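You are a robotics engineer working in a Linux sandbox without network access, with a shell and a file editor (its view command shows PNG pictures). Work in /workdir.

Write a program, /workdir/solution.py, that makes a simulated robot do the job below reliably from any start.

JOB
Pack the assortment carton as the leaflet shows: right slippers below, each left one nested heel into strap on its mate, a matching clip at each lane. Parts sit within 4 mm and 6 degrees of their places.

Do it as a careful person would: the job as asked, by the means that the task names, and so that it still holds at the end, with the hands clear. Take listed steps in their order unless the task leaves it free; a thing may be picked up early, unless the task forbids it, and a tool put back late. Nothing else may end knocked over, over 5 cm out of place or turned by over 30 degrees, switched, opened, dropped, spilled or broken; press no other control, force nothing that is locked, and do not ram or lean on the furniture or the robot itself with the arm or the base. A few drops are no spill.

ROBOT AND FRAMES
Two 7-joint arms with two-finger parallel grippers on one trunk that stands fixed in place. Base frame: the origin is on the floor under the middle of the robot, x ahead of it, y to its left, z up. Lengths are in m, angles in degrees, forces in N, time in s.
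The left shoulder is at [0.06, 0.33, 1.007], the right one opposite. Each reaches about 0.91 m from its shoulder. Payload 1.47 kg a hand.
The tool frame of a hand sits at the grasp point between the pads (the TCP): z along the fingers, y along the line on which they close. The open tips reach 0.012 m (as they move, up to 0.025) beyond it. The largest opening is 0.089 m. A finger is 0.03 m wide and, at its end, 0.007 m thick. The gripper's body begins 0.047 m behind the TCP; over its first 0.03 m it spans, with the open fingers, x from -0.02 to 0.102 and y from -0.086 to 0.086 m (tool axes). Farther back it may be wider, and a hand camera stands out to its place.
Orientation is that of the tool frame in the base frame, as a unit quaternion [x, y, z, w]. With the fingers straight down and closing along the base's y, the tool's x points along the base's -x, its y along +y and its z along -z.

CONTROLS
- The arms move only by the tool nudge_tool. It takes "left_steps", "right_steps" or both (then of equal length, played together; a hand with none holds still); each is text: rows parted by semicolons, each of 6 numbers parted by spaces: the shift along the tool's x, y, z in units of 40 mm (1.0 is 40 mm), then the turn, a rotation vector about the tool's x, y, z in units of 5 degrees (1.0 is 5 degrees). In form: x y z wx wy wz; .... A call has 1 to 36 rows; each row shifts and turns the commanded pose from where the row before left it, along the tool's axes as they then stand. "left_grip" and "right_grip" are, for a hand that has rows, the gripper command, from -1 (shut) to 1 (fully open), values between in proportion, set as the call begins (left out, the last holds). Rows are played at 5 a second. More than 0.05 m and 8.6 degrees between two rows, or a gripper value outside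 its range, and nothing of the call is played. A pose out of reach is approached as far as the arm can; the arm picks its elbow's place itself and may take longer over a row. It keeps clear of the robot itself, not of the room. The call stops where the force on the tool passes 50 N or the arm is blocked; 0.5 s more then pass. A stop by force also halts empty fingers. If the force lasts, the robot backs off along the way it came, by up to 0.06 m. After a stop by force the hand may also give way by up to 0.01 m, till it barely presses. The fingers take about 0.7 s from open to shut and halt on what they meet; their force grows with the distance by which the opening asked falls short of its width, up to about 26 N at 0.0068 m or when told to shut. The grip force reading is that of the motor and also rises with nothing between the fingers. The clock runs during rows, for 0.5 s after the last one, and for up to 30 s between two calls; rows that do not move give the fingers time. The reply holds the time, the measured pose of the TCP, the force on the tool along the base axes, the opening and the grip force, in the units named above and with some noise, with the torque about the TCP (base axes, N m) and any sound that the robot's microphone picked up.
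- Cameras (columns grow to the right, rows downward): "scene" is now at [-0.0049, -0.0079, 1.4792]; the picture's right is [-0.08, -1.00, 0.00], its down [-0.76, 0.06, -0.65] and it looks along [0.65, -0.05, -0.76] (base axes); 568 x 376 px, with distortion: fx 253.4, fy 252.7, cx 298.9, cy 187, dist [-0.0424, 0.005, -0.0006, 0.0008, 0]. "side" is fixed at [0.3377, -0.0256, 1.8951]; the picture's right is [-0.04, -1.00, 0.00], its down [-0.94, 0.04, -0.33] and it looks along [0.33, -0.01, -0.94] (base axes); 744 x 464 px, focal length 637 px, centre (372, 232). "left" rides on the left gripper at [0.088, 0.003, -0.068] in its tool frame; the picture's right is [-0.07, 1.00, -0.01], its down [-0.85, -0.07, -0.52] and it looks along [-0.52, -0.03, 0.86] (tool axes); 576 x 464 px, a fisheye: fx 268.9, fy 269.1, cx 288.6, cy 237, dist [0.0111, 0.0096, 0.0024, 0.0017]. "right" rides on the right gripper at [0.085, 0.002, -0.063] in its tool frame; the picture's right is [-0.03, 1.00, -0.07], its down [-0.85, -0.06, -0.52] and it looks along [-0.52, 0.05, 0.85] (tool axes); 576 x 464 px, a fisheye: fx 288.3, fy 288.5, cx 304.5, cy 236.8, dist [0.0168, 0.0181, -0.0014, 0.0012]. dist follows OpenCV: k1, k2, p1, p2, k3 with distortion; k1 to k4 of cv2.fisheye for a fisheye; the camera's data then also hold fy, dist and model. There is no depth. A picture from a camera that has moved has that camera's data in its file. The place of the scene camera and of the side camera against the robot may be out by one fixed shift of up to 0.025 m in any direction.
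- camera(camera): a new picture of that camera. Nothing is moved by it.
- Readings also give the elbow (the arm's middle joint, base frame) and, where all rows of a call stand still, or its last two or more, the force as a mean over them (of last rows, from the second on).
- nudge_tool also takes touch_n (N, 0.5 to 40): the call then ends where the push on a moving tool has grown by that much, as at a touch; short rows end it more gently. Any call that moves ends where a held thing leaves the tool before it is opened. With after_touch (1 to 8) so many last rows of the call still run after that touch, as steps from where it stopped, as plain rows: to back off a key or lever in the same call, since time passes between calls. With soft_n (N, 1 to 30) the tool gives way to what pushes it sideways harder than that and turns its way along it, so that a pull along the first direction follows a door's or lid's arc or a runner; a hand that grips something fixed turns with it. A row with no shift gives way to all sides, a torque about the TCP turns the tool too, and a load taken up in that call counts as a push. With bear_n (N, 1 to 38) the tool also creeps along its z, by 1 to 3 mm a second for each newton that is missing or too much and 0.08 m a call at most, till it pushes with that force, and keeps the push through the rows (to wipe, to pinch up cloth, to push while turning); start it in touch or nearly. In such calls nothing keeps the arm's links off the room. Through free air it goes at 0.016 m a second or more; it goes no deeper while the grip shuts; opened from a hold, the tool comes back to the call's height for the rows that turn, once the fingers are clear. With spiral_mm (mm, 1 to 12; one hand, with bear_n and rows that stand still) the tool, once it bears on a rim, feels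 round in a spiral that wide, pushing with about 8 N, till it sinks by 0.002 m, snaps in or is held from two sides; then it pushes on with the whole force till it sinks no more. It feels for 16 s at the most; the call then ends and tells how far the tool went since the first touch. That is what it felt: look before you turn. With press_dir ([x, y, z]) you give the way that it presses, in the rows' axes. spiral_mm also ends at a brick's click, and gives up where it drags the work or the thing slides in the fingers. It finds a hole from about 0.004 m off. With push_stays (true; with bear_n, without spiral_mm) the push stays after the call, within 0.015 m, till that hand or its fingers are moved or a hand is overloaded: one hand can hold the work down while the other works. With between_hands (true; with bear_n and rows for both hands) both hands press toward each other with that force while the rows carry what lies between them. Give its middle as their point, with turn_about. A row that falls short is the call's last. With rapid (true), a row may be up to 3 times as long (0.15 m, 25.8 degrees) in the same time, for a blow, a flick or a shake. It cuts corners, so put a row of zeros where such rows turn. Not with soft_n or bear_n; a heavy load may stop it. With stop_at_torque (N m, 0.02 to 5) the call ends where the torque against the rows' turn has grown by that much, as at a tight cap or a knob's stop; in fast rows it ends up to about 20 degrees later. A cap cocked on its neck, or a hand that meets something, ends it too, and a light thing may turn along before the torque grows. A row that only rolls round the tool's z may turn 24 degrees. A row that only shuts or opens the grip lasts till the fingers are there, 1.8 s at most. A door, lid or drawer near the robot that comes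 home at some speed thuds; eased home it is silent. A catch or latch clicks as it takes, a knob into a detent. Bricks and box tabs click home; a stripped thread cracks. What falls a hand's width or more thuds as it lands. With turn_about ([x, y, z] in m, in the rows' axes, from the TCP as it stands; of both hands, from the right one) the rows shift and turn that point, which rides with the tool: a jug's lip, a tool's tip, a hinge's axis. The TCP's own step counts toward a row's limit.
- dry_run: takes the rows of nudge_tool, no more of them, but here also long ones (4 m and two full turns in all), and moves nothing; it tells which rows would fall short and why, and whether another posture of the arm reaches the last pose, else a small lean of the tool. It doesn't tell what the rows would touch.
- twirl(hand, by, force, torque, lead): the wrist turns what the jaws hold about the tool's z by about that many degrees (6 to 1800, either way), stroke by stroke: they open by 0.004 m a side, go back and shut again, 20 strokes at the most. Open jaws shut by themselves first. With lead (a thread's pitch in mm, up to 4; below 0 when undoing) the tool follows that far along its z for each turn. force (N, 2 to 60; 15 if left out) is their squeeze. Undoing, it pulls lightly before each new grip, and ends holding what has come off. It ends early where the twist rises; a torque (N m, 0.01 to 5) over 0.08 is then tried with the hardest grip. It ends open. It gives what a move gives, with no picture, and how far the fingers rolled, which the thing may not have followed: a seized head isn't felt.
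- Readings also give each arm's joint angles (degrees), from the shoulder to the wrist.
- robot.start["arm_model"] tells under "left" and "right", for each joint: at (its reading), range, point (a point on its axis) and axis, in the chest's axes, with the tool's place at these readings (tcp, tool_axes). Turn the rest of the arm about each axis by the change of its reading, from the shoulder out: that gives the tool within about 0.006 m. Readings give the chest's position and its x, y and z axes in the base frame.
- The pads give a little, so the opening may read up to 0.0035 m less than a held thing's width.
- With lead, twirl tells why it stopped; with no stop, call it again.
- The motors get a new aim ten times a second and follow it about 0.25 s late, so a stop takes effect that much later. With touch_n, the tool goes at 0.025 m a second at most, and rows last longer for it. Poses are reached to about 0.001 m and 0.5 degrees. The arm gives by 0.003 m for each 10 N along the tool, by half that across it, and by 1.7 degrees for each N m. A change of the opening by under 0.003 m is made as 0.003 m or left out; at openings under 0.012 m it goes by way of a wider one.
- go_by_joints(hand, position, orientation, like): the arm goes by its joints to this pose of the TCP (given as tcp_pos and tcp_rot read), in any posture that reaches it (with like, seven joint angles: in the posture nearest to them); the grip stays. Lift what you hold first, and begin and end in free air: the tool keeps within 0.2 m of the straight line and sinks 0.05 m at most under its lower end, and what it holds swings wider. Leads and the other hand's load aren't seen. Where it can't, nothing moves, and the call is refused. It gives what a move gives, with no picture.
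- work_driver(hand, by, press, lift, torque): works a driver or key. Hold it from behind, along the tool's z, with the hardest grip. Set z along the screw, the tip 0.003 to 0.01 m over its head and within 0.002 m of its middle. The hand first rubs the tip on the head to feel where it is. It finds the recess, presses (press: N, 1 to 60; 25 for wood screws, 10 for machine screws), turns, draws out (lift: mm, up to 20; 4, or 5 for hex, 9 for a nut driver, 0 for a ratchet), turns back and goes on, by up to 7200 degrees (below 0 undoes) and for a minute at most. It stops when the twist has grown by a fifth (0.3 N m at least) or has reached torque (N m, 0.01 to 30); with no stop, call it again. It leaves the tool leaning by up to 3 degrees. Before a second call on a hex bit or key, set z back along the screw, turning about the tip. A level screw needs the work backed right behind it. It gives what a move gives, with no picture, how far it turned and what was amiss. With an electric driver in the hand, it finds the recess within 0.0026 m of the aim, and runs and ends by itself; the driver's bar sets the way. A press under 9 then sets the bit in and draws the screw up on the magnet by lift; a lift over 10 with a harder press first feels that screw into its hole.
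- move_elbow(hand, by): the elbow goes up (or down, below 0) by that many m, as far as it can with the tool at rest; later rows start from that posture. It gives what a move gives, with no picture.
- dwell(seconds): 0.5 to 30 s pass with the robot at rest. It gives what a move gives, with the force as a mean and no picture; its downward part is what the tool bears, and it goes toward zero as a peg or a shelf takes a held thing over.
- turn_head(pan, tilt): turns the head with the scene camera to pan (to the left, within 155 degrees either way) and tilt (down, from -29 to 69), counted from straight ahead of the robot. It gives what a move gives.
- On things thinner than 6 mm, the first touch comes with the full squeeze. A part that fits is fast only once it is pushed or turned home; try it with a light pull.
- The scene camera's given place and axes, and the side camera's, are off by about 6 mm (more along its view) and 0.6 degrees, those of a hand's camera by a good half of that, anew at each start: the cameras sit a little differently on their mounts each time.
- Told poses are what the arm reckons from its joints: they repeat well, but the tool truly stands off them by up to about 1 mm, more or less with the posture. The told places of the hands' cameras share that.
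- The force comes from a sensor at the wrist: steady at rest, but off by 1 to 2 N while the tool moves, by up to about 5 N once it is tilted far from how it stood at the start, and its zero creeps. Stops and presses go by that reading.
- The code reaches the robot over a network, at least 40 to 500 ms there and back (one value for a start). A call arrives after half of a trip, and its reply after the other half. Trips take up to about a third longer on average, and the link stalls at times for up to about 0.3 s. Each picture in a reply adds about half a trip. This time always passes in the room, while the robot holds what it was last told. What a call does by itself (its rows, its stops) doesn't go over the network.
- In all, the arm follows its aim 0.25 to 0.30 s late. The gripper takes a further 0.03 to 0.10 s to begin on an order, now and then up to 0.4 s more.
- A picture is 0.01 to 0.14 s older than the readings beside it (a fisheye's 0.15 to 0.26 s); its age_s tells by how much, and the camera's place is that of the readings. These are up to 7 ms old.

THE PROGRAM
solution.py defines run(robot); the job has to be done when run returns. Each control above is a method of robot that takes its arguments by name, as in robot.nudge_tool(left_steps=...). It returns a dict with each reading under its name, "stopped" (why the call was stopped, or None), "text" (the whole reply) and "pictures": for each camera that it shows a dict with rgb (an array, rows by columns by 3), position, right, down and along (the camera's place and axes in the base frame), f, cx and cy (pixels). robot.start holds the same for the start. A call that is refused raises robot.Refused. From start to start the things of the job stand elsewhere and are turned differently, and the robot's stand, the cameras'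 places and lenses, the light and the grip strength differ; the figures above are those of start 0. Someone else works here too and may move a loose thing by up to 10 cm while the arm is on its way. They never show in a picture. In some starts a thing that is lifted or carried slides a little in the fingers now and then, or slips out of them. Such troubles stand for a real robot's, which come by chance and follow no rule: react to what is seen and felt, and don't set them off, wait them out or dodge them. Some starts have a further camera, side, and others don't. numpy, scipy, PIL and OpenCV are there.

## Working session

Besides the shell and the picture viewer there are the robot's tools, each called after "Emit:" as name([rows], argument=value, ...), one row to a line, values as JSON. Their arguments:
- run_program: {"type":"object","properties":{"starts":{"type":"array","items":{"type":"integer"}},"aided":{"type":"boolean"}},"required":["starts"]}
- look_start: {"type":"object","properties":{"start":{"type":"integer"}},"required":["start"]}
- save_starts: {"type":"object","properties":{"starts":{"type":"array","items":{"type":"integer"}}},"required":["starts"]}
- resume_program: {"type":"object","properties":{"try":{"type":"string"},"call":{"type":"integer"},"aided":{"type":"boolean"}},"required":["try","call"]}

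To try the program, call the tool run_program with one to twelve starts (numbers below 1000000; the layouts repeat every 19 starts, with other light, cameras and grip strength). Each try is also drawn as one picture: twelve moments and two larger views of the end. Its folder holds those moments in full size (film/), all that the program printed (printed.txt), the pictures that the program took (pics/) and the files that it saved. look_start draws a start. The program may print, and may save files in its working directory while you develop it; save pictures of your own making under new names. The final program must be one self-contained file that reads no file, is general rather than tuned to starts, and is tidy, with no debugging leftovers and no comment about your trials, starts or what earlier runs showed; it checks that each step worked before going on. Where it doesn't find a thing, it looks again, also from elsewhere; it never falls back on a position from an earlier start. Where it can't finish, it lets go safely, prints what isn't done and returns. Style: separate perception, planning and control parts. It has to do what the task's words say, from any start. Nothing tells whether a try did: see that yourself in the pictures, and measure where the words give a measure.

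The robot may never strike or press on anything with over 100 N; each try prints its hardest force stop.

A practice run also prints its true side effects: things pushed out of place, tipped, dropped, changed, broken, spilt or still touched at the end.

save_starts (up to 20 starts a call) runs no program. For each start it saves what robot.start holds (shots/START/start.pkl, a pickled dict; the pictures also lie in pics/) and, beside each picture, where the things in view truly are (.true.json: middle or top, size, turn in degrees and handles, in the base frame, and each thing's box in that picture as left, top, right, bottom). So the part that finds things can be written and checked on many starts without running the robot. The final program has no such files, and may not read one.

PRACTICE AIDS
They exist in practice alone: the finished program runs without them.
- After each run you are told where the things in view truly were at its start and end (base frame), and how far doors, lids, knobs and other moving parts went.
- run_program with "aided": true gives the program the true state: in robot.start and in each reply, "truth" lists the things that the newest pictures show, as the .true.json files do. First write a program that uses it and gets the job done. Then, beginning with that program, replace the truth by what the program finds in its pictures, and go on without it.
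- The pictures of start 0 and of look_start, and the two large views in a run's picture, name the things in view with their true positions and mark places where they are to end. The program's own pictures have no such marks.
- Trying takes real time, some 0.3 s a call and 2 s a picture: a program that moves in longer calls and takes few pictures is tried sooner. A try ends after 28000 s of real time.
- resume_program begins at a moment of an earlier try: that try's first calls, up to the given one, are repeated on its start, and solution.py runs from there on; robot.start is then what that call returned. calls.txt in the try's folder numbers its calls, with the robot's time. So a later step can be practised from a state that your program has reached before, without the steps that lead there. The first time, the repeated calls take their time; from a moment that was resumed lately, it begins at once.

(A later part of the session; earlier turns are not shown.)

```bash
cd /workdir && cat src/40_plan.py src/60_arm.py
```

```text
# ======================================================================================================
# Planning
# ======================================================================================================

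SLIPPER_OFFSET = 32.8  # from the carton's middle, along the lane
CLIP_SLOT = 16.0
STRAP_MIDDLE, STRAP_REAR = 29.7, 3.4
NEATLY, WELL_ENOUGH, AS_ASKED, ROUGHLY = (2.3, 3.5), (3.2, 5), (4, 6), (14, 14)  # tolerances: distance and angle


class Place:
    """Where a part belongs, in the carton's frame, and the places that must be filled before it."""

    def __init__(self, name, shape, lane, point, yaw, needs=()):
        self.name, self.shape, self.lane, self.needs = name, shape, lane, needs
        self.point, self.yaw = vec(*point), yaw

    def pose(self, bench, offset=(0, 0, 0), yaw=0):
        return bench.carton.pose @ Pose((self.point + offset) * bench.scale, yaw=self.yaw + yaw)

    def takes(self, part):
        return part.shape is self.shape and part.lane == self.lane

    def error(self, bench, part):
        """How far the part is from this place, and by what angle it is turned."""
        wanted = part.moved(self.pose(bench))
        angle = min(angle_of(wanted.pose.R.T @ part.pose.R @ turn(Z * yaw)) for yaw in (0, part.shape.period))
        return np.linalg.norm(part.middle - wanted.middle), angle

    def holds(self, bench, part, tolerance):
        return self.takes(part) and np.all(np.less(self.error(bench, part), tolerance))

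    def filled(self, bench, tolerance):
        return any(self.holds(bench, part, tolerance) for part in bench.parts)


def packing_list():
    """The leaflet's steps, in their order. Lanes count from the left."""
    end, wall = CARTON_SIZE[0] / 2 - WALL - END_PIECE_SIZE[1] / 2, (WALL - CARTON_SIZE[0]) / 2
    ends = [Place(f'{name} end piece', END_PIECE, None, (k * end, 0, FLOOR), -90 * k)
            for name, k in (('far', 1), ('near', -1))]
    dividers = [Place(f'{name} divider', DIVIDER, None, (0, k * LANE_PITCH, FLOOR), 0, ends)
                for name, k in (('right', -1), ('middle', 0), ('left', 1))]
    rights, lefts, clips = [], [], []
    for lane in range(4):
        y, label = (1.5 - lane) * LANE_PITCH, f'of lane {lane + 1}'
        rights.append(Place(f'right slipper {label}', RIGHT_SLIPPER, lane, (SLIPPER_OFFSET, y, FLOOR), -90, dividers))
        lefts.append(Place(f'left slipper {label}', LEFT_SLIPPER, lane, (-SLIPPER_OFFSET, y, NEST), 90, rights[-1:]))
        clips.append(Place(f'clip {label}', CLIP, lane, (wall, y, CARTON_SIZE[2] - CLIP_SLOT), 90))
    return ends + dividers + rights + lefts + clips


class Reach:
    """What one arm can reach."""

    def __init__(self, sign):
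        self.shoulder = vec(60, 330 * sign, 1007)

    def azimuth(self, point):
        return bearing(point - self.shoulder)

    def outward(self, point):
        return unit((point - self.shoulder) * (1, 1, 0))

    def slack(self, pose):
        """How much farther the arm could stretch with its TCP at this pose."""
        wrist = (pose((0, 0, -247)) - self.shoulder) @ pose.R
        return 649 - np.hypot(wrist[2], np.hypot(*wrist[:2]) - 76)

    def twist(self, pose):
        """How far the hand's camera side is turned from pointing away from the shoulder."""
        return wrap(heading_and_lean(pose.R)[0] - self.azimuth(pose.p))

    def covers(self, pose, slack=6):
        return self.slack(pose) > slack and abs(self.twist(pose)) < 142

    def nearest(self, pose):
        """The pose, drawn toward the shoulder as far as is needed."""
        for _ in range(150):
            if self.slack(pose) > 4:
                break
            pose = pose.shifted(-2 * self.outward(pose.p))
        return pose


Grasp = collections.namedtuple('Grasp', 'local lean entry shut cost')
Grasp.__doc__ = """A way to hold a part: the hand's pose in the part's frame, the openings to enter and to hold with."""


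def plate_grasps(part):
    """Across the thickness of an end piece, a divider or a clip, leaning along its length."""
    _, width, height = part.shape.size * part.scale
    for heading, lean in itertools.product((0, 180), range(0, 31 if part.shape is END_PIECE else 51, 5)):
        rise = 15 * sin(lean)
        if part.shape is END_PIECE:
            options = [(along, height - 23, lean + abs(along)) for along in (0, -25, 25)]
        elif part.shape is DIVIDER:
            options = [(along + 8, height - 20, abs(lean - 35) - along) for along in (0, -20, -40)]
        else:
            options = [(rise * 0.6, max(height - depth, 4 + rise), lean + 2 * (15 - depth)) for depth in (15, 10)]
        for along, level, cost in options:
            local = Pose(yaw=heading) @ at_tips(vec(along, 0, level), hand_rotation(0, (lean, 0)), width)
            yield Grasp(local, lean, max(width + 9, 15), 0, cost)


def strap_grasp(part, heading, lean, pitch, skew=0, inset=11):
    """Over the strap from front to rear, leaning sideways. The strap slopes, so a pitch toward the heel helps."""
    scale, slant = part.scale, -1 if part.shape is RIGHT_SLIPPER else 1
    R = turn(Z * (slant + skew)) @ turn(-X * pitch) @ turn(Z * heading) @ hand_rotation(0, (lean, 0))
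    tips = vec(inset * min(1, lean / 25) * cos(heading), STRAP_MIDDLE * scale - 0.15 * pitch,
               (FOOTBED + 2.5) * scale + 15 * sin(lean) + 31 * sin(pitch))
    cost = lean + (10 - pitch) ** 2 / 10 + abs(skew) - inset + 11
    return Grasp(at_tips(tips, R, 48), lean, (62 + 0.9 * abs(skew)) * scale, 43.5 * scale, cost)


def grasps_for(part):
    if part.shape in SLIPPERS:
        return [strap_grasp(part, *way) for way in itertools.product((0, 180), range(0, 46, 5), (10, 5, 0))]
    return list(plate_grasps(part))


@functools.lru_cache
def hand_points(opening):
    """Points all through the hand and its camera, in the tool's frame."""
    points = []
    for box in hand_boxes(Pose(), opening) + [Box(Pose(), (32, -25, -110), (104, 25, -46))]:
        axes = [np.linspace(a, b, min(8, int((b - a) / 5) + 2)) for a, b in zip(box.low, box.high)]
        points.append(box.pose(list(itertools.product(*axes))))
    return np.concatenate(points)


def clearance(bench, hand, opening, *but):
    """The gap between the hand and whatever is nearest, leaving out the things named."""
    points = hand(hand_points(round(opening)))
    near = [box for box in bench.boxes(*but) + [bench.leaflet] if box.distance(hand.p) < 170]
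    return min([points[:, 2].min() - bench.table] + [box.distance(points).min() for box in near])


Carry = collections.namedtuple('Carry', 'cost arm grasp goal')


def carries(bench, arms, part, grasps, goals, lift=75, start=None):
    """The ways for an arm to take the part to one of the goals, best first.

    A goal is a cost and a pose in the carton's frame. The part is taken where it is, or else at `start`.
    """
    found = []
    for arm, grasp in sorted(itertools.product(arms, grasps), key=lambda way: way[1].cost):
        taking = (start or part.pose) @ grasp.local
        if not arm.reach.covers(taking) or any(carry.cost < grasp.cost - 12 for carry in found):
            continue
        room = None
        for cost, goal in goals:
            leaving = bench.carton.pose @ goal @ grasp.local
            if not (arm.reach.covers(leaving) and arm.reach.covers(leaving.shifted(Z * lift), 4)):
                continue
            room = clearance(bench, taking, grasp.entry, part) if room is None else room
            gap = min(room, clearance(bench, leaving, grasp.entry, part)) if room > -3 else room
            if gap > -3:
                strain = sum(max(0, abs(arm.reach.twist(pose)) - 90) / 10 for pose in (taking, leaving))
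                found.append(Carry(cost + grasp.cost + strain + 15 * max(0, 3 - gap), arm, grasp, goal))
    return sorted(found, key=lambda carry: carry.cost)


def landings(place, scale):
    """The poses at which the hand may let go of the part for this place; the rest of the way it is pushed."""
    x, y, z = place.point
    if place.shape is END_PIECE:
        options = [(abs(x - at) / 5 + (abs(place.yaw + skew) > 90), at, skew)
                   for at in range(-55, 40, 15) for skew in (-25, 25)]
    elif place.shape is RIGHT_SLIPPER:
        options = [(0, -20, 0), (2, -30, 0), (6, -38, 0)]
    else:
        options = [(0, x, yaw) for yaw in range(0, 360, place.shape.period)]
    return [(cost, Pose(vec(at, y, z) * scale, yaw=place.yaw + yaw)) for cost, at, yaw in options]


def seats(bench, part, place, along=0):
    """The goal for a part that is nearly in its place, or in line with it that far along the lane."""
    yaw = part.shape.period * round(wrap(part.pose.yaw - place.pose(bench).yaw) / part.shape.period)
    return [(0, bench.carton.pose.inverse @ place.pose(bench, (along, 0, 0), yaw))]


def in_line(bench, part, place):
    """Whether the part stands on the carton's floor, turned as it should be and off its place only lengthwise."""
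    _, aside, above = bench.local(part.pose.p) - place.point
    return abs(aside) < 12 and abs(above) < 4 and place.error(bench, part)[1] < 15


def wants_push(bench, part, place):
    """Whether a push along the carton is all that the part needs."""
    along, aside, _ = bench.local(part.pose.p) - place.point
    straight = abs(aside) < 2.3 and place.error(bench, part)[1] < 3.5
    return in_line(bench, part, place) and (part.shape is END_PIECE
                                            or part.shape is RIGHT_SLIPPER and straight and along < -1.5)


def sole_gap(bench, part, pose, others):
    """The gap between a slipper's sole at this pose and the other things."""
    rim = pose(part.shape.plan[0][::3] * (1, 1, 0.2) * bench.scale)
    sole = np.concatenate([rim * (1 - t) + rim.mean(0) * t for t in (0, 0.4, 0.8)])
    return min([box.distance(sole).min() for other in others if other is not part for box in other.boxes()], default=99)


def resting_places(bench, part):
    """Where a slipper can wait for another grip: across the tops of two dividers."""
    goals, slippers = [], [other for other in bench.parts if other.shape in SLIPPERS and not bench.area_of(other)]
    for x, side, yaw, skew in itertools.product((-60, -25, 5, 25), (-1, 1), (0, 180), (0, -20, 20)):
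        centre = vec(x, side * LANE_PITCH / 2, FLOOR + DIVIDER_SIZE[2]) * bench.scale
        goal = Pose(centre, yaw=yaw + skew) @ Pose(-6 * Y)
        if sole_gap(bench, part, bench.carton.pose @ goal, slippers) > 5:
            goals.append((abs(skew) / 2 + (x + 60) / 20, goal))
    return goals


def direct_carries(bench, arms, part, place, start=None):
    """Only a nearly upright hand has room to lay a slipper into its lane."""
    grasps = [grasp for grasp in grasps_for(part) if grasp.lean <= 15 or part.shape not in SLIPPERS]
    found = carries(bench, arms, part, grasps, landings(place, bench.scale), start=start)
    return [carry for carry in found if carry.cost < 50 or part.shape not in SLIPPERS]


def staging_carries(bench, arms, part, place):
    """Ways to lay a slipper where it can be taken anew for a direct carry."""
    rests = []
    for cost, goal in resting_places(bench, part):
        onward = direct_carries(bench, arms, part, place, bench.carton.pose @ goal)
        if onward:
            rests.append((cost + 2 * onward[0].cost, goal))
    return carries(bench, arms, part, grasps_for(part), sorted(rests, key=lambda rest: rest[0])[:24])


def drags(bench, arm, part):
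    """Ways to draw a far slipper over the table, nearer and more crosswise, by what can be reached of its strap."""
    grasps = [strap_grasp(part, *way)
              for way in itertools.product((0, 180), range(30, 61, 5), (5,), (0, -10, 10, -20, 20, -30, 30), (8, -4))]
    strap, goals = part.at(0, STRAP_MIDDLE, 0), []
    askew = wrap(arm.reach.azimuth(strap) - part.pose.yaw, 180)
    for pull, aside, share in itertools.product((20, 40, 60), (0, -20, 20), (0.5, 1)):
        shift = turn(Z * arm.reach.azimuth(strap)) @ vec(-pull, aside, 0)
        pose = part.pose.turned(Z * askew * share, strap).shifted(shift)
        cost = abs(askew) * (1 - share) + abs(aside) / 4 + 60 - pull
        crowding = 6 * max(0, 4 - sole_gap(bench, part, pose, bench.parts + [bench.carton]))
        goals.append((cost + crowding, bench.carton.pose.inverse @ pose))
    return carries(bench, [arm], part, grasps, goals, lift=0)


# ======================================================================================================
# Control
# ======================================================================================================

WIDE = 89.0


class Arm:
    """One arm with its gripper and its camera."""

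    def __init__(self, robot, side):
        self.robot, self.side = robot, side
        self.sign = 1 if side == 'left' else -1
        self.reach = Reach(self.sign)
        self.rest = Pose((560, 520 * self.sign, 990), hand_rotation(20 * self.sign))
        self.mount_error, self.cast = Pose(), np.zeros(2)
        self.load = self.grasp = self.taken_at = self.lost_at = None
        self.wait(0.5)
        self.mount = self.pose.inverse @ self._picture().told

    def _read(self, reply):
        def reading(name):
            return np.array(reply[f'{self.side}_{name}'], float)
        self.pose = Pose(1000 * reading('tcp_pos'), Rotation.from_quat(reading('tcp_rot')).as_matrix())
        self.force, self.squeeze = reading('contact_force'), float(reading('grasp_force'))
        self.opening, self.joints = 1000 * float(reading('grip_width')), reading('joint angles')
        heard(self, reply)  #dev
        return reply['stopped'] or ('it fell short' if 'out of reach' in reply['text'] else None)

    def _picture(self):
        return View(self.robot.camera(camera=self.side)['pictures'][self.side], self.pose, self.opening)

    def wait(self, seconds):
        self._read(self.robot.dwell(seconds=seconds))

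    def look(self):
        view = self._picture()
        view.hand, view.cast = view.told @ self.mount.inverse, self.cast
        keep(self, view)  #dev
        return view.corrected(self.mount_error)

    def viewpoint(self, target, distance, heading=0, lean=(31, 0)):
        """The pose that aims the camera at the target; the hand leans outward as far as the reach demands."""
        for extra in range(0, 40, 3):
            R = hand_rotation(heading, vec(*lean) + extra * self.reach.outward(target)[:2])
            pose = Pose(target - R @ self.mount((0, -0.1 * distance, distance)), R)
            if self.reach.slack(pose) > 15:
                break
        return self.reach.nearest(pose)

    def _path(self, poses, step, swing):
        """Poses along straight lines. The camera side never swings through the wrist's dead zone at the back."""
        path = []
        for start, end in zip((self.pose,) + poses, poses):
            h0, h1 = (self.reach.azimuth(pose.p) + self.reach.twist(pose) for pose in (start, end))
            l0, l1 = (heading_and_lean(pose.R)[1] for pose in (start, end))
            count = int(np.ceil(max(np.linalg.norm(end.p - start.p) / step,
                                    (abs(h1 - h0) + np.linalg.norm(l1 - l0)) / swing, 1)))
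            path += [Pose(start.p + t * (end.p - start.p), hand_rotation(h0 + t * (h1 - h0), l0 + t * (l1 - l0)))
                     for t in np.arange(1, count + 1) / count]
        return path

    def _play(self, path, grip=None, **options):
        """Plays the path. Returns why the robot stopped short, or None.

        A light grip can pass for a lost load, so such a stop doesn't end the path: the camera tells afterwards.
        """
        if grip is not None:
            options[f'{self.side}_grip'] = float(np.clip(2 * grip / WIDE - 1, -1, 1))
        while path:
            rows = []
            for before, after in zip([self.pose] + path, path[:36]):
                change = before.inverse @ after
                spin = Rotation.from_matrix(change.R).as_rotvec(degrees=True)
                rows.append(' '.join('%.5f' % value for value in np.r_[change.p / 40, spin / 5]))
            stopped = self._read(self.robot.nudge_tool(**{f'{self.side}_steps': '; '.join(rows)}, **options))
            if not stopped:
                path = path[36:]
            elif 'left the tool' in stopped:
                self.lost_at = self.pose.p
                gaps = [np.linalg.norm(pose.p - self.pose.p) + 3 * angle_of(pose.R.T @ self.pose.R) for pose in path]
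                ahead = min(np.argmin(gaps[:36]) + 1, len(path) - 1)
                path = self._path((path[ahead],), 25, 7) + path[ahead + 1:]
            else:
                return stopped
        return None

    def go(self, *poses, step=35, swing=7, settle=0, grip=None):
        """Moves through free air."""
        path = self._path(poses, step, swing)
        stopped = self._play(path + path[-1:] * settle, grip)
        if stopped or np.linalg.norm(self.pose.p - poses[-1].p) > (2 if settle else 4): note('MISS', stopped, poses[-1].inverse(self.pose.p), self.joints.round())  #dev
        if stopped:
            raise Trouble(f'the {self.side} hand did not get where it was sent')

    def feel(self, pose, force, step=4):
        """Moves toward the pose until the hand meets this force twice at one spot. Returns how far it stayed short."""
        short = np.inf
        for _ in range(4):
            stopped = self._play(self._path((pose,), step, 3), touch_n=force)
            before, short = short, np.linalg.norm(pose.p - self.pose.p)
            if not stopped or before - short < 1.5:
                break
        if stopped or _ or short > 1.8: note('  felt', pose.inverse(self.pose.p), rv(pose.R.T @ self.pose.R), _, bool(stopped))  #dev
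        return short

    def grip(self, opening):
        self._play([self.pose] * 5, opening)

    def fly(self, pose, height, grip=None):
        """Goes to the pose, crossing the table no lower than the height."""
        way = [pose]
        if np.linalg.norm((pose.p - self.pose.p)[:2]) > 12 or angle_of(pose.R.T @ self.pose.R) > 8:
            way = [self.reach.nearest(end.shifted(Z * (height - end.p[2])))
                   for end in (self.pose, pose) if end.p[2] < height - 1] + way
        self.go(*way, step=25 if self.load else 40, settle=3, grip=grip)

    def unwind(self):
        """Goes to the rest pose in a plain posture, with the wrist far from its limits."""
        self._read(self.robot.go_by_joints(
            hand=self.side, position=(self.rest.p / 1000).tolist(), like=[20 * self.sign, 15, 0, 100, 0, 65, 0],
            orientation=Rotation.from_matrix(self.rest.R).as_quat().tolist()))
        self.wait(0.5)
        note('unwound', self.rest.inverse(self.pose.p), self.joints.round())  #dev
```

```bash
cd /workdir && cat src/70_job.py; cat dev/spy.py
```

```text
class Packer:
    """Does the job, one part after the other, looking before and after each move."""

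    def __init__(self, robot):
        self.arms = [Arm(robot, 'right'), Arm(robot, 'left')]
        self.places = packing_list()
        self.bench = None
        self.tries, self.mishaps, self.passed = collections.Counter(), collections.Counter(), set()
        self.chance = np.random.default_rng(0)

    # ---- getting about

    @property
    def cruise(self):
        """A height of the TCP at which any load clears the carton."""
        return self.bench.table + 155 if self.bench else 930

    def fly(self, arm, pose, grip=None):
        for other in self.arms:
            if other is not arm:
                self.park(other)
        arm.fly(pose, self.cruise, grip)

    def park(self, arm):
        if np.linalg.norm(arm.pose.p - arm.rest.p) > 20:
            arm.fly(arm.rest, self.cruise)

    def rise(self, arm, by, **options):
        arm.go(arm.reach.nearest(arm.pose.shifted(Z * by)), **options)

    def nearest_arm(self, point):
        return min(self.arms, key=lambda arm: np.linalg.norm(point - arm.reach.shoulder))

    # ---- looking

    def look_at(self, arm, target, distance, heading=0, lean=(31, 0)):
        self.fly(arm, arm.viewpoint(target, distance, heading, lean), WIDE)
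        return arm.look()

    def circle(self, arm, target):
        """Views of the target with the hand turned and leaning in many ways."""
        return [self.look_at(arm, target, distance, heading - 15 * arm.sign, (ahead, aside * arm.sign))
                for heading, ahead, aside, distance in ((80, 15, 0, 290), (40, 25, -20, 260), (0, 50, 0, 280),
                                                        (0, 31, 0, 320), (-40, 25, 15, 260), (-80, 15, 0, 290))]

    def calibrate(self):
        """Finds the carton, and by it how each hand's camera sits on its mount and how it tints the pictures."""
        aims, found = [vec(700, y, 800) for y in (-30, 120, -180)], []
        for arm in self.arms:
            for aim in aims:
                views = self.circle(arm, aim)
                carton, mount_error = find_carton(views)
                note('found', carton.pose.p, '%.2f %.4f %.2f' % (carton.pose.yaw, carton.scale, carton.match))  #dev
                if carton.match > 0.55:
                    break
            else:
                raise Trouble('the carton was not found')
            found.append((carton, [view.corrected(mount_error) for view in views]))
            aims.insert(0, carton.at(0, 0, CARTON_SIZE[2]))
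        *point, yaw, scale = np.mean([np.r_[carton.pose.p, carton.pose.yaw, carton.scale] for carton, _ in found], 0)
        self.bench = Bench(Thing(CARTON, Pose(point, yaw=yaw), scale))
        for arm, (_, views) in zip(self.arms, found):
            carton, views = fit(self.bench.carton, views, MOUNT_ONLY, reaches=(3, 2, 2))
            arm.mount_error = views[0].told.inverse @ views[0].pose
            arm.cast = np.median(tints_of(carton, views, carton.boxes()), 0)

    def read_leaflet(self):
        views = []
        for arm, y, distance in itertools.product(self.arms, (-100, 50, -220), (290, 350)):
            target = self.bench.carton.at(225, y + distance - 320, 85)
            views.append(self.look_at(arm, target, distance, 0, (55, 0)))
            if self.bench.take_leaflet(views):
                return
        raise Trouble('the leaflet could not be read')

    def survey(self, area, attempt=0):
        """Finds the parts on one side of the carton. Each further attempt looks from elsewhere."""
        arm, middle = self.arms[area > 0], self.bench.carton.pose.p
        dx, dy = ((0, 0), (-50, 50), (50, -40), (0, 110))[attempt % 4]
        views = [self.look_at(arm, middle + (x + dx, area * (y + dy), 0), 310, 0, (lean, 0))
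                 for x, y, lean in ((90, 260, 31), (90, 420, 31), (-80, 420, 22), (-80, 260, 22))]
        low, high = sorted((middle[1] + area * 120, middle[1] + area * 620))
        self.bench.take_stock(views, area, (middle[0] - 240, low), (middle[0] + 320, high))
        note('survey', area, *['\n    %s %.2f %s %s' % (name(p), p.match, p.pose.p.round(), versus(p, *views)) for p in self.bench.parts if self.bench.area_of(p) == area])  #dev

    def search(self, place, spot):
        """Looks from three sides for a part that is missing near the spot."""
        arm = self.nearest_arm(spot)
        target = np.r_[spot[:2], self.bench.table + 20]
        views = [self.look_at(arm, target, 290, 0, lean) for lean in ((14, 0), (38, 16), (38, -16))]
        return self.bench.recover(place, views, target)

    def look_into_carton(self, arm, x=0, y=0):
        views = [self.look_at(arm, self.bench.carton.at(x, y, 40), distance, self.bench.carton.pose.yaw, (lean, 0))
                 for distance, lean in ((215, 18), (235, 44))]
        self.bench.track_carton(views, 3)
        return views

    def follow(self, part, views, radius=3):
        if not self.bench.track(part, views, radius):
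            self.bench.parts.remove(part)
            raise Missing('the part is not where it should be', part.pose.p)

    # ---- taking and letting go

    def take(self, arm, part, grasp):
        """Closes the fingers on the part, after a last look at it."""
        bench = self.bench
        for _ in range(3):
            before = part.pose
            self.fly(arm, arm.reach.nearest((part.pose @ grasp.local).shifted(Z * 110)), WIDE)
            self.follow(part, [arm.look()])
            if np.linalg.norm(part.pose.p - before.p) < 8:
                break
        hand = part.pose @ grasp.local
        if not arm.reach.covers(hand, 2):
            raise Trouble('the part is out of reach')
        way_in = unit(Z - hand.R[:, 1] * hand.R[2, 1])
        arm.go(arm.reach.nearest(hand.shifted(way_in * 65)), grip=grasp.entry, settle=3)
        if arm.feel(hand, 4) > 3.5:
            raise Trouble('the fingers met something on their way down')
        if part.shape in SLIPPERS:
            arm.grip(grasp.shut + 10)
        arm.grip(grasp.shut)
        note('grip', 'w%.1f/%.0f' % (arm.opening, arm.squeeze), arm.joints.round(), 'twist %.0f slack %.0f' % (arm.reach.twist(hand), arm.reach.slack(hand)))  #dev
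        lag = arm.pose.inverse(hand.p) * (1, 0, 1)
        arm.load, arm.grasp, arm.taken_at = part.moved(grasp.local.inverse.shifted(lag)), grasp, hand
        bench.parts.remove(part)

    def check_load(self, arm):
        """Looks at the load and at the carton below it; the load may have slid in the fingers, or out of them."""
        view, load = arm.look(), arm.load
        held, soft = load.moved(view.hand @ load.pose), load.shape in SLIPPERS
        found, _ = fit(held, [view], HELD_BY_STRAP if soft else HELD_BY_FACES, reaches=(12, 8, 6, 4, 3, 2))
        if soft:
            found = unlevelled(found, [view], ())
        note('load', name(load), 'w%.1f/%.0f m%.2f' % (arm.opening, arm.squeeze, found.match), (found.middle - held.middle) @ held.pose.R, rv(held.pose.R.T @ found.pose.R), 'assumed', versus(held, view), 'seen', versus(found, view))  #dev
        if (found.match < SEEN and arm.squeeze < 1.5) if soft else arm.opening < 0.4 * load.shape.size[1]:
            arm.load = None
            raise Missing('the part has slipped out of the fingers', arm.lost_at, arm.taken_at.p, arm.pose.p)
        if soft and found.match > SEEN:
            load.pose = view.hand.inverse @ found.pose
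        self.bench.parts.append(found)
        self.bench.track_carton([view])
        self.bench.parts.remove(found)

    def hover(self, arm, goal, height):
        """Lifts the load and brings it over its goal, with its underside at this height above the table."""
        arm.lost_at = arm.pose.p
        self.rise(arm, 30, step=6)
        self.rise(arm, 40, step=12)
        pose = self.bench.carton.pose @ goal
        hand = (pose @ arm.load.pose.inverse).shifted(Z * (self.bench.table + height - pose.p[2]))
        self.fly(arm, arm.reach.nearest(hand))
        self.check_load(arm)

    def bring(self, arm, pose, force, step=4):
        """Feels the load's way to the pose. Returns how far it stayed short."""
        return arm.feel(pose @ arm.load.pose.inverse, force, step)

    def release(self, arm, pose, opening=None):
        """Lets go of the load, which should then rest at the pose."""
        part, arm.load = arm.load.moved(pose), None
        self.bench.parts.append(part)
        arm.grip(opening or arm.grasp.entry)
        return part

    def withdraw(self, arm, by=65):
        """Takes the open fingers up and off a part, along their pads."""
        way_out = unit(Z - arm.pose.R[:, 1] * arm.pose.R[2, 1])
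        arm.go(arm.reach.nearest(arm.pose.shifted(way_out * by)), step=12)

    def set_down(self, arm, goal, opening=None):
        """Lowers the load onto its goal and lets go."""
        pose = self.bench.carton.pose @ goal
        above = (arm.pose @ arm.load.pose).p[2] - pose.p[2]
        self.bring(arm, pose.shifted(Z * (above - 8)), 4)
        if self.bring(arm, pose, 4) > (4 if arm.load.shape in SLIPPERS else 15):
            raise Trouble('the part met something on its way down')
        return self.release(arm, pose, opening)

    def put_back(self, arm):
        """Returns the load to where it was taken."""
        self.fly(arm, arm.reach.nearest(arm.taken_at.shifted(Z * 75)))
        arm.feel(arm.taken_at, 5)
        self.release(arm, arm.taken_at @ arm.grasp.local.inverse)
        self.withdraw(arm)

    def shift(self, arm, place, goal):
        """Slides the load a little way over what it rests on, or presses it home."""
        pose, soft = self.bench.carton.pose @ goal, arm.load.shape in SLIPPERS
        self.bring(arm, pose.shifted(Z * (2 if soft else 0)), 6 if soft else 25, 3)
        self.bring(arm, pose.shifted(Z * (1 if soft else -6)), 4 if soft else 35, 2)
        part = self.release(arm, pose)
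        self.withdraw(arm)
        return part

    # ---- the leaflet's steps

    def put_end_piece(self, arm, place, goal):
        """It is as long as the carton is wide, so it goes in askew and is turned square in a loose grip."""
        bench = self.bench
        self.hover(arm, goal, 90)
        part = self.set_down(arm, goal, arm.opening + 4.5)
        square = bench.carton.pose @ Pose(goal.p, yaw=place.yaw)
        arm.feel(square @ arm.grasp.local, 8)
        arm.grip(0)
        arm.grip(arm.grasp.entry)
        part.pose = square
        self.withdraw(arm)
        return part

    def push_end_piece(self, arm, part, place):
        """Pushes it to its wall, low down so that it stays upright."""
        bench, frame = self.bench, self.bench.carton.pose
        floor, half = FLOOR * bench.scale, END_PIECE_SIZE[1] * bench.scale / 2
        now, end = frame.inverse(part.pose.p)[0], place.point[0] * bench.scale
        if end < 0:
            def pulling(x):
                return frame @ at_tips(vec(x + half + 15, 0, floor + 3), hand_rotation(0), 70)
            self.fly(arm, arm.reach.nearest(pulling(now + 8).shifted(Z * 85)), 70)
            if arm.feel(pulling(now + 8), 4) < 4:
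                arm.feel(pulling(end - 3), 5)
            arm.go(arm.pose.shifted(frame.R @ X * 8))
        else:
            def pushing(x, lean, opening):
                """The upper edge of the lower fingertip, or of both shut tips, touches the piece."""
                R = hand_rotation(-90 * arm.sign, (lean, 0))
                across = vec(cos(lean), 0, sin(lean))
                edge = vec(x - half, 0, floor + 1.5 + (7 if opening else 14) * sin(lean))
                return frame @ at_tips(edge + across * (opening / 2 if opening else -7), R, opening)
            lean = next((a for a in range(15, 45, 2) if arm.reach.covers(pushing(end + 4, a, 0))), 45)
            cage = 2 * half * cos(lean) + END_PIECE_SIZE[2] * sin(lean) + 7
            if now < end - 50:
                self.fly(arm, pushing(now - 4, 0, cage).shifted(Z * 75) if arm.reach.covers(pushing(now, 0, cage).shifted(Z * 75)) else pushing(now - 4, 10, cage).shifted(Z * 75), cage)
                start = pushing(now - 4, heading_and_lean(arm.pose.R)[1][0], cage)
                if arm.feel(start, 4) < 3:
                    arm.feel(pushing(now + 15, lean, cage), 5)
                    arm.feel(pushing(end + 2 * half - (cage + 13) * cos(lean) - 3, lean, cage), 5)
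                arm.go(arm.pose @ Pose(-Z * 55), step=10)
                now = end + 2 * half - (cage + 13) * cos(lean) - 3
                arm.grip(0)
            else:
                self.fly(arm, pushing(now - 6, lean, 0) @ Pose(-Z * 100), 0)
            arm.feel(pushing(now - 6, lean, 0) @ Pose(-Z * 45), 4)
            if arm.feel(pushing(now - 6, lean, 0), 4) < 3:
                arm.feel(pushing(end + 3, lean, 0), 5)
            arm.go(arm.pose @ Pose(-Z * 30), step=10)
        self.rise(arm, 80)
        part.pose = place.pose(bench)

    def put_divider(self, arm, place, goal):
        bench = self.bench
        self.hover(arm, goal, 85)
        for along in (0, 3, -3, 6, -6, 10, -10):
            pose = bench.carton.pose @ goal.shifted(X * along)
            self.bring(arm, pose.shifted(Z * (75 if along == 0 else 62)), 6)
            if self.bring(arm, pose, 7, 3) < 16:
                break
        else:
            raise Trouble('the divider did not go into its grooves')
        part = self.release(arm, bench.carton.pose @ goal)
        self.withdraw(arm, 50)
        return part

    def put_slipper(self, arm, place, goal):
        self.hover(arm, goal, 88)
        part = self.set_down(arm, goal)
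        self.withdraw(arm)
        return part

    def push_slipper(self, arm, part, place):
        """Pushes the right slipper along its lane by the strap's rear edge, with two fingers so that it steers."""
        bench = self.bench

        def pushing(pose, lean):
            top = 44 * bench.scale
            tips = vec(0, STRAP_REAR * bench.scale - (15 - (top - 29) * sin(lean)) / cos(lean), 29)
            return pose @ at_tips(tips, hand_rotation(90, (0, lean)), 20)
        lean = next((a for a in range(20, 40, 5) if arm.reach.covers(pushing(place.pose(bench), a))), 40)
        start = pushing(part.pose @ Pose(-Y * 12), lean)
        self.fly(arm, start.shifted(Z * 70), 20)
        if arm.feel(start, 4) > 4:
            raise Trouble('the fingers met something on their way down')
        arm.feel(pushing(part.pose, lean), 4)
        arm.feel(pushing(place.pose(bench), lean), 5)
        part.pose = place.pose(bench)
        arm.go(arm.pose.shifted(-12 * bench.carton.pose.R[:, 0]), step=6)
        self.rise(arm, 70)

    def nest_slipper(self, arm, place, goal):
        """Heel down it passes behind its mate's strap, slides under it and is laid level."""
        def tipped(back, up, angle):
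            pose = place.pose(self.bench, (-back, 0, up))
            return pose.turned(pose.R[:, 0] * angle, pose(-Y * 70))
        self.hover(arm, goal.shifted(-X * 17), 88)
        self.bring(arm, tipped(17, 48, 9), 4)
        for back, up, angle in ((17, 4, 9), (5, 3, 9), (0, 2.5, 0)):
            if self.bring(arm, tipped(back, up, angle), 4, 3) > 4:
                self.bring(arm, tipped(22, 6, 9), 4)
                raise Trouble('the slipper met something on its way in')
        part = self.release(arm, place.pose(self.bench))
        self.withdraw(arm)
        return part

    def put_clip(self, arm, place, goal):
        bench = self.bench
        self.hover(arm, goal, 100)
        for across in (0, 1.5, -1.5, 3, -3):
            pose = bench.carton.pose @ goal.shifted(X * across)
            self.bring(arm, pose.shifted(Z * 30), 6)
            if self.bring(arm, pose.shifted(-Z * 4), 16, 2) < 16:
                break
        else:
            raise Trouble('the clip did not go over the wall')
        part = self.release(arm, bench.carton.pose @ goal)
        self.withdraw(arm, 50)
        return part

    # ---- the job

    def part_for(self, place):
        """The part for this place: of those that are in no other place, the one nearest to it."""
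        bench = self.bench
        free = [part for part in bench.parts if place.takes(part)
                and not any(other.holds(bench, part, ROUGHLY) for other in self.places if other is not place)]
        return min(free, key=lambda part: place.error(bench, part)[0], default=None)

    def options(self, place, part):
        """Lists of carries for the part, each with the way to end them, in the order of preference."""
        bench, arms, grasps = self.bench, self.arms, grasps_for(part)
        offset = bench.local(part.pose.p) - place.point
        if place.holds(bench, part, ROUGHLY):
            yield carries(bench, arms, part, grasps, seats(bench, part, place), 0), self.shift
        elif part.shape is RIGHT_SLIPPER and in_line(bench, part, place):
            yield carries(bench, arms, part, grasps, seats(bench, part, place, min(offset[0], 0)), 0), self.shift
        yield direct_carries(bench, arms, part, place), {
            END_PIECE: self.put_end_piece, DIVIDER: self.put_divider, RIGHT_SLIPPER: self.put_slipper,
            LEFT_SLIPPER: self.nest_slipper, CLIP: self.put_clip}[part.shape]
        if part.shape in SLIPPERS:
            yield staging_carries(bench, arms, part, place), self.put_slipper
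            if bench.area_of(part):
                yield drags(bench, self.nearest_arm(part.pose.p), part), self.shift

    def advance(self, place, part):
        """Does the next thing that brings the part to its place, and looks at the outcome."""
        bench = self.bench
        arm = self.nearest_arm(place.pose(bench).p)
        if wants_push(bench, part, place):
            (self.push_end_piece if part.shape is END_PIECE else self.push_slipper)(arm, part, place)
        else:
            found, put = next((option for option in self.options(place, part) if option[0]), (None, None))
            if not found:
                raise Trouble('no hand can take the part')
            _, arm, grasp, goal = carry = min(found, key=lambda c: c.cost + self.chance.uniform(0, 15 * self.mishaps[place]))
            note('carry', arm.side, put.__name__, 'lean', grasp.lean, 'gcost %.0f cost %.0f' % (grasp.cost, carry.cost), goal.p.round(), round(goal.yaw))  #dev
            self.take(arm, part, grasp)
            part = put(arm, place, goal)
        if not bench.area_of(part):
            x, y, _ = bench.local(part.pose.p)
            views = self.look_into_carton(arm, 0.5 * x, y)
            self.follow(part, views, 5)
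            note('at', bench.local(part.pose.p) - place.point, '%.1f' % wrap(part.pose.yaw - place.pose(bench).yaw, part.shape.period))  #dev
            if part.shape is LEFT_SLIPPER and place.holds(bench, part, ROUGHLY):
                bench.track(self.part_for(place.needs[0]), views)

    def clear_up(self, place, trouble):
        """Gets the hands free after a mishap and looks for what has gone astray."""
        for arm in self.arms:
            if arm.load:
                self.put_back(arm)
            elif arm.pose.p[2] < self.cruise - 30:
                self.withdraw(arm)
        if isinstance(trouble, Missing):
            looked = []
            for spot in trouble.spots:
                if all(np.linalg.norm((spot - other)[:2]) > 60 for other in looked):
                    looked.append(spot)
                    if self.search(place, spot):
                        break

    def work_on(self, place):
        for arm in self.arms:
            if abs(arm.joints[2]) > 50:
                self.park(arm)
                arm.unwind()
        part = self.part_for(place)
        if part:
            self.advance(place, part)
        elif not self.search(place, self.bench.carton.pose.p):
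            for area in (-1, 1):
                self.survey(area, self.tries[place])

    def next_place(self):
        """The first place that needs work and can have it. Once a place has had some tries, less neatness will do."""
        for place in self.places:
            tolerance = NEATLY if self.tries[place] < 3 and place not in self.passed else WELL_ENOUGH
            if place.filled(self.bench, tolerance):
                self.passed.add(place)
            elif self.tries[place] < 9 and self.mishaps[place] < 4 and all(
                    other.filled(self.bench, ROUGHLY) for other in place.needs):
                if not any(place in other.needs and other.filled(self.bench, ROUGHLY) for other in self.places):
                    return place
        return None

    def pack(self):
        for arm in self.arms:
            arm.unwind()
        self.calibrate()
        self.read_leaflet()
        self.survey(-1)
        self.survey(1)
        self.pack_all()

    def pack_all(self):
        while place := self.next_place():
            note('==', place.name); snapshot(self)  #dev
            self.tries[place] += 1
            try:
                self.work_on(place)
            except Trouble as trouble:
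                note('TROUBLE', trouble)  #dev
                self.mishaps[place] += 1
                self.clear_up(place, trouble)


def run(robot):
    robot = Spy(robot)  #dev
    packer = Packer(robot)
    try:
        packer.pack()
    except Trouble as trouble:
        print(f'Stopped: {trouble}.')
    verdict(packer)  #dev

import pickle, time
np.set_printoptions(suppress=True, linewidth=200, precision=1)
LOG = open('log.txt', 'w'); STATE = dict(n=0, t=0, t0=time.time())
def note(*a):
    s = ' '.join(str(x) for x in a); print('%d|%.0f' % (STATE['n'], STATE['t']), '\n   '.join(' '.join(l.split()) for l in s.split('\n')).replace('[ ', '['), file=LOG, flush=True)
def rv(R): return Rotation.from_matrix(R).as_rotvec(degrees=True)
KEYS = {END_PIECE: 'piece', DIVIDER: 'divider', RIGHT_SLIPPER: 'right-foot', LEFT_SLIPPER: 'left-foot', CLIP: 'clip'}
COL = ['pink', 'green', 'blue', 'white']
def name(t): return KEYS.get(t.shape, '?').replace('-foot', '') + ('' if t.lane is None else '-' + COL[t.lane])
def true_of(f, T):
    c = [t for t in T if KEYS.get(f.shape, '?') in t['name'] and (f.lane is None or COL[f.lane] in t['name'])]
    return min(c, key=lambda t: np.linalg.norm(vec(*t['centre'])*1e3 - f.middle), default=None)
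def versus(f, *views):
    t = true_of(f, [t for v in views for t in getattr(v, 'truth', None) or []])
    if t is None: return '-'
    return 'T%s y%.1f t%d' % ((vec(*t['centre'])*1e3 - f.middle) @ f.pose.R, wrap(t['yaw'] - f.pose.yaw, f.shape.period), t['tilt'])
def heard(arm, r):
    arm.text = r['text']
    extra = {k: v for k, v in r.items() if not k.startswith(('left', 'right', 'chest', 'head', 'truth', 'pictures', 'text', 'time', 'stop'))}
    if r['stopped'] and 'as much' not in r['stopped']: note('STOP', r['stopped'][:70], 'w%.1f' % arm.opening, arm.force, np.round(r[arm.side + '_joint angles']))
    if extra: note('EXTRA', str(extra)[:150])
    odd = [l for l in r['text'].split('\n') if l.strip() and not l.startswith(('left_', 'right_', 'chest', 'head', 'time_s')) and l != r['stopped'] and 'joints allow' not in l and 'as much as' not in l and 'left the tool' not in l]
    if odd: note('TEXT', ' / '.join(odd)[:300], arm.joints.round())
class Spy:
    def __init__(s, robot): s.r = robot; s.Refused = robot.Refused; s.start = robot.start
    def __getattr__(s, k):
        def call(**kw):
            STATE['n'] += 1; r = getattr(s.r, k)(**kw); STATE['t'] = r.get('time_s', STATE['t'])
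            if k == 'camera': s.last = r
            return r
        return call
VIEWS = None
def keep(arm, view):
    global VIEWS
    r = arm.robot.last; view.truth, view.number = r.get('truth'), STATE['n']; VIEWS = VIEWS or open('views.pkl', 'wb')
    p = dict(r['pictures'][arm.side]); p['rgb'] = cv2.imencode('.jpg', np.asarray(p['rgb'], np.uint8), [cv2.IMWRITE_JPEG_QUALITY, 93, cv2.IMWRITE_JPEG_SAMPLING_FACTOR, cv2.IMWRITE_JPEG_SAMPLING_FACTOR_444])[1]
    pickle.dump((STATE['n'], p, view.hand.p, view.hand.R, view.opening, arm.mount_error.p, arm.mount_error.R, view.cast, view.truth, arm.load and freeze(arm.load)), VIEWS); VIEWS.flush()
def thaw_thing(f):
    t = Thing({v: k for k, v in KEYS.items()}.get(f[0], CARTON), Pose(f[1], f[2]), f[3], f[4]); t.lane = f[5]; return t
def freeze(t): return (KEYS.get(t.shape), t.pose.p, t.pose.R, t.scale, t.match, t.lane)
def snapshot(P):
    b = P.bench
    STATE.setdefault('snaps', {})[STATE['n']] = dict(carton=freeze(b.carton), parts=[freeze(t) for t in b.parts], tints=b.lane_tints, leaflet=(b.leaflet.pose.p, b.leaflet.pose.R, b.leaflet.low, b.leaflet.high),
        arms={a.side: (a.mount.p, a.mount.R, a.mount_error.p, a.mount_error.R, a.cast) for a in P.arms})
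    pickle.dump(STATE, open('state.pkl', 'wb'))
def verdict(P):
    if not P.bench or not P.bench.leaflet: return
    b = P.bench; snapshot(P)
    if not any(a.load for a in P.arms):
        for a in P.arms: P.park(a)
    T = P.arms[0].robot.camera(camera='scene').get('truth'); worst = 0; out = []
    for place in P.places:
        f = Thing(place.shape, place.pose(b), b.scale); f.lane = place.lane; part = P.part_for(place); t = true_of(f, T or [])
        if t:
            e = (vec(*t['centre'])*1e3 - f.at(0, -1.0*(place.shape in SLIPPERS), f.shape.size[2]/2)) @ b.carton.pose.R; a = np.hypot(wrap(t['yaw'] - f.pose.yaw, f.shape.period), t['tilt']); d = np.linalg.norm(e)
        elif part: (d, a), e = place.error(b, part), 'own'
        else: d, a, e = 99, 99, 'lost'
        worst = max(worst, d/4, a/6); out.append('\n%s %s d%.1f a%.1f%s' % (name(f), e, d, a, ' BAD' if d > 4 or a > 6 else ''))
    note('VERDICT', 'OK' if worst < 1 else 'FAIL', '%.2f' % worst, 'real %.0fs' % (time.time() - STATE['t0']), *out)
```

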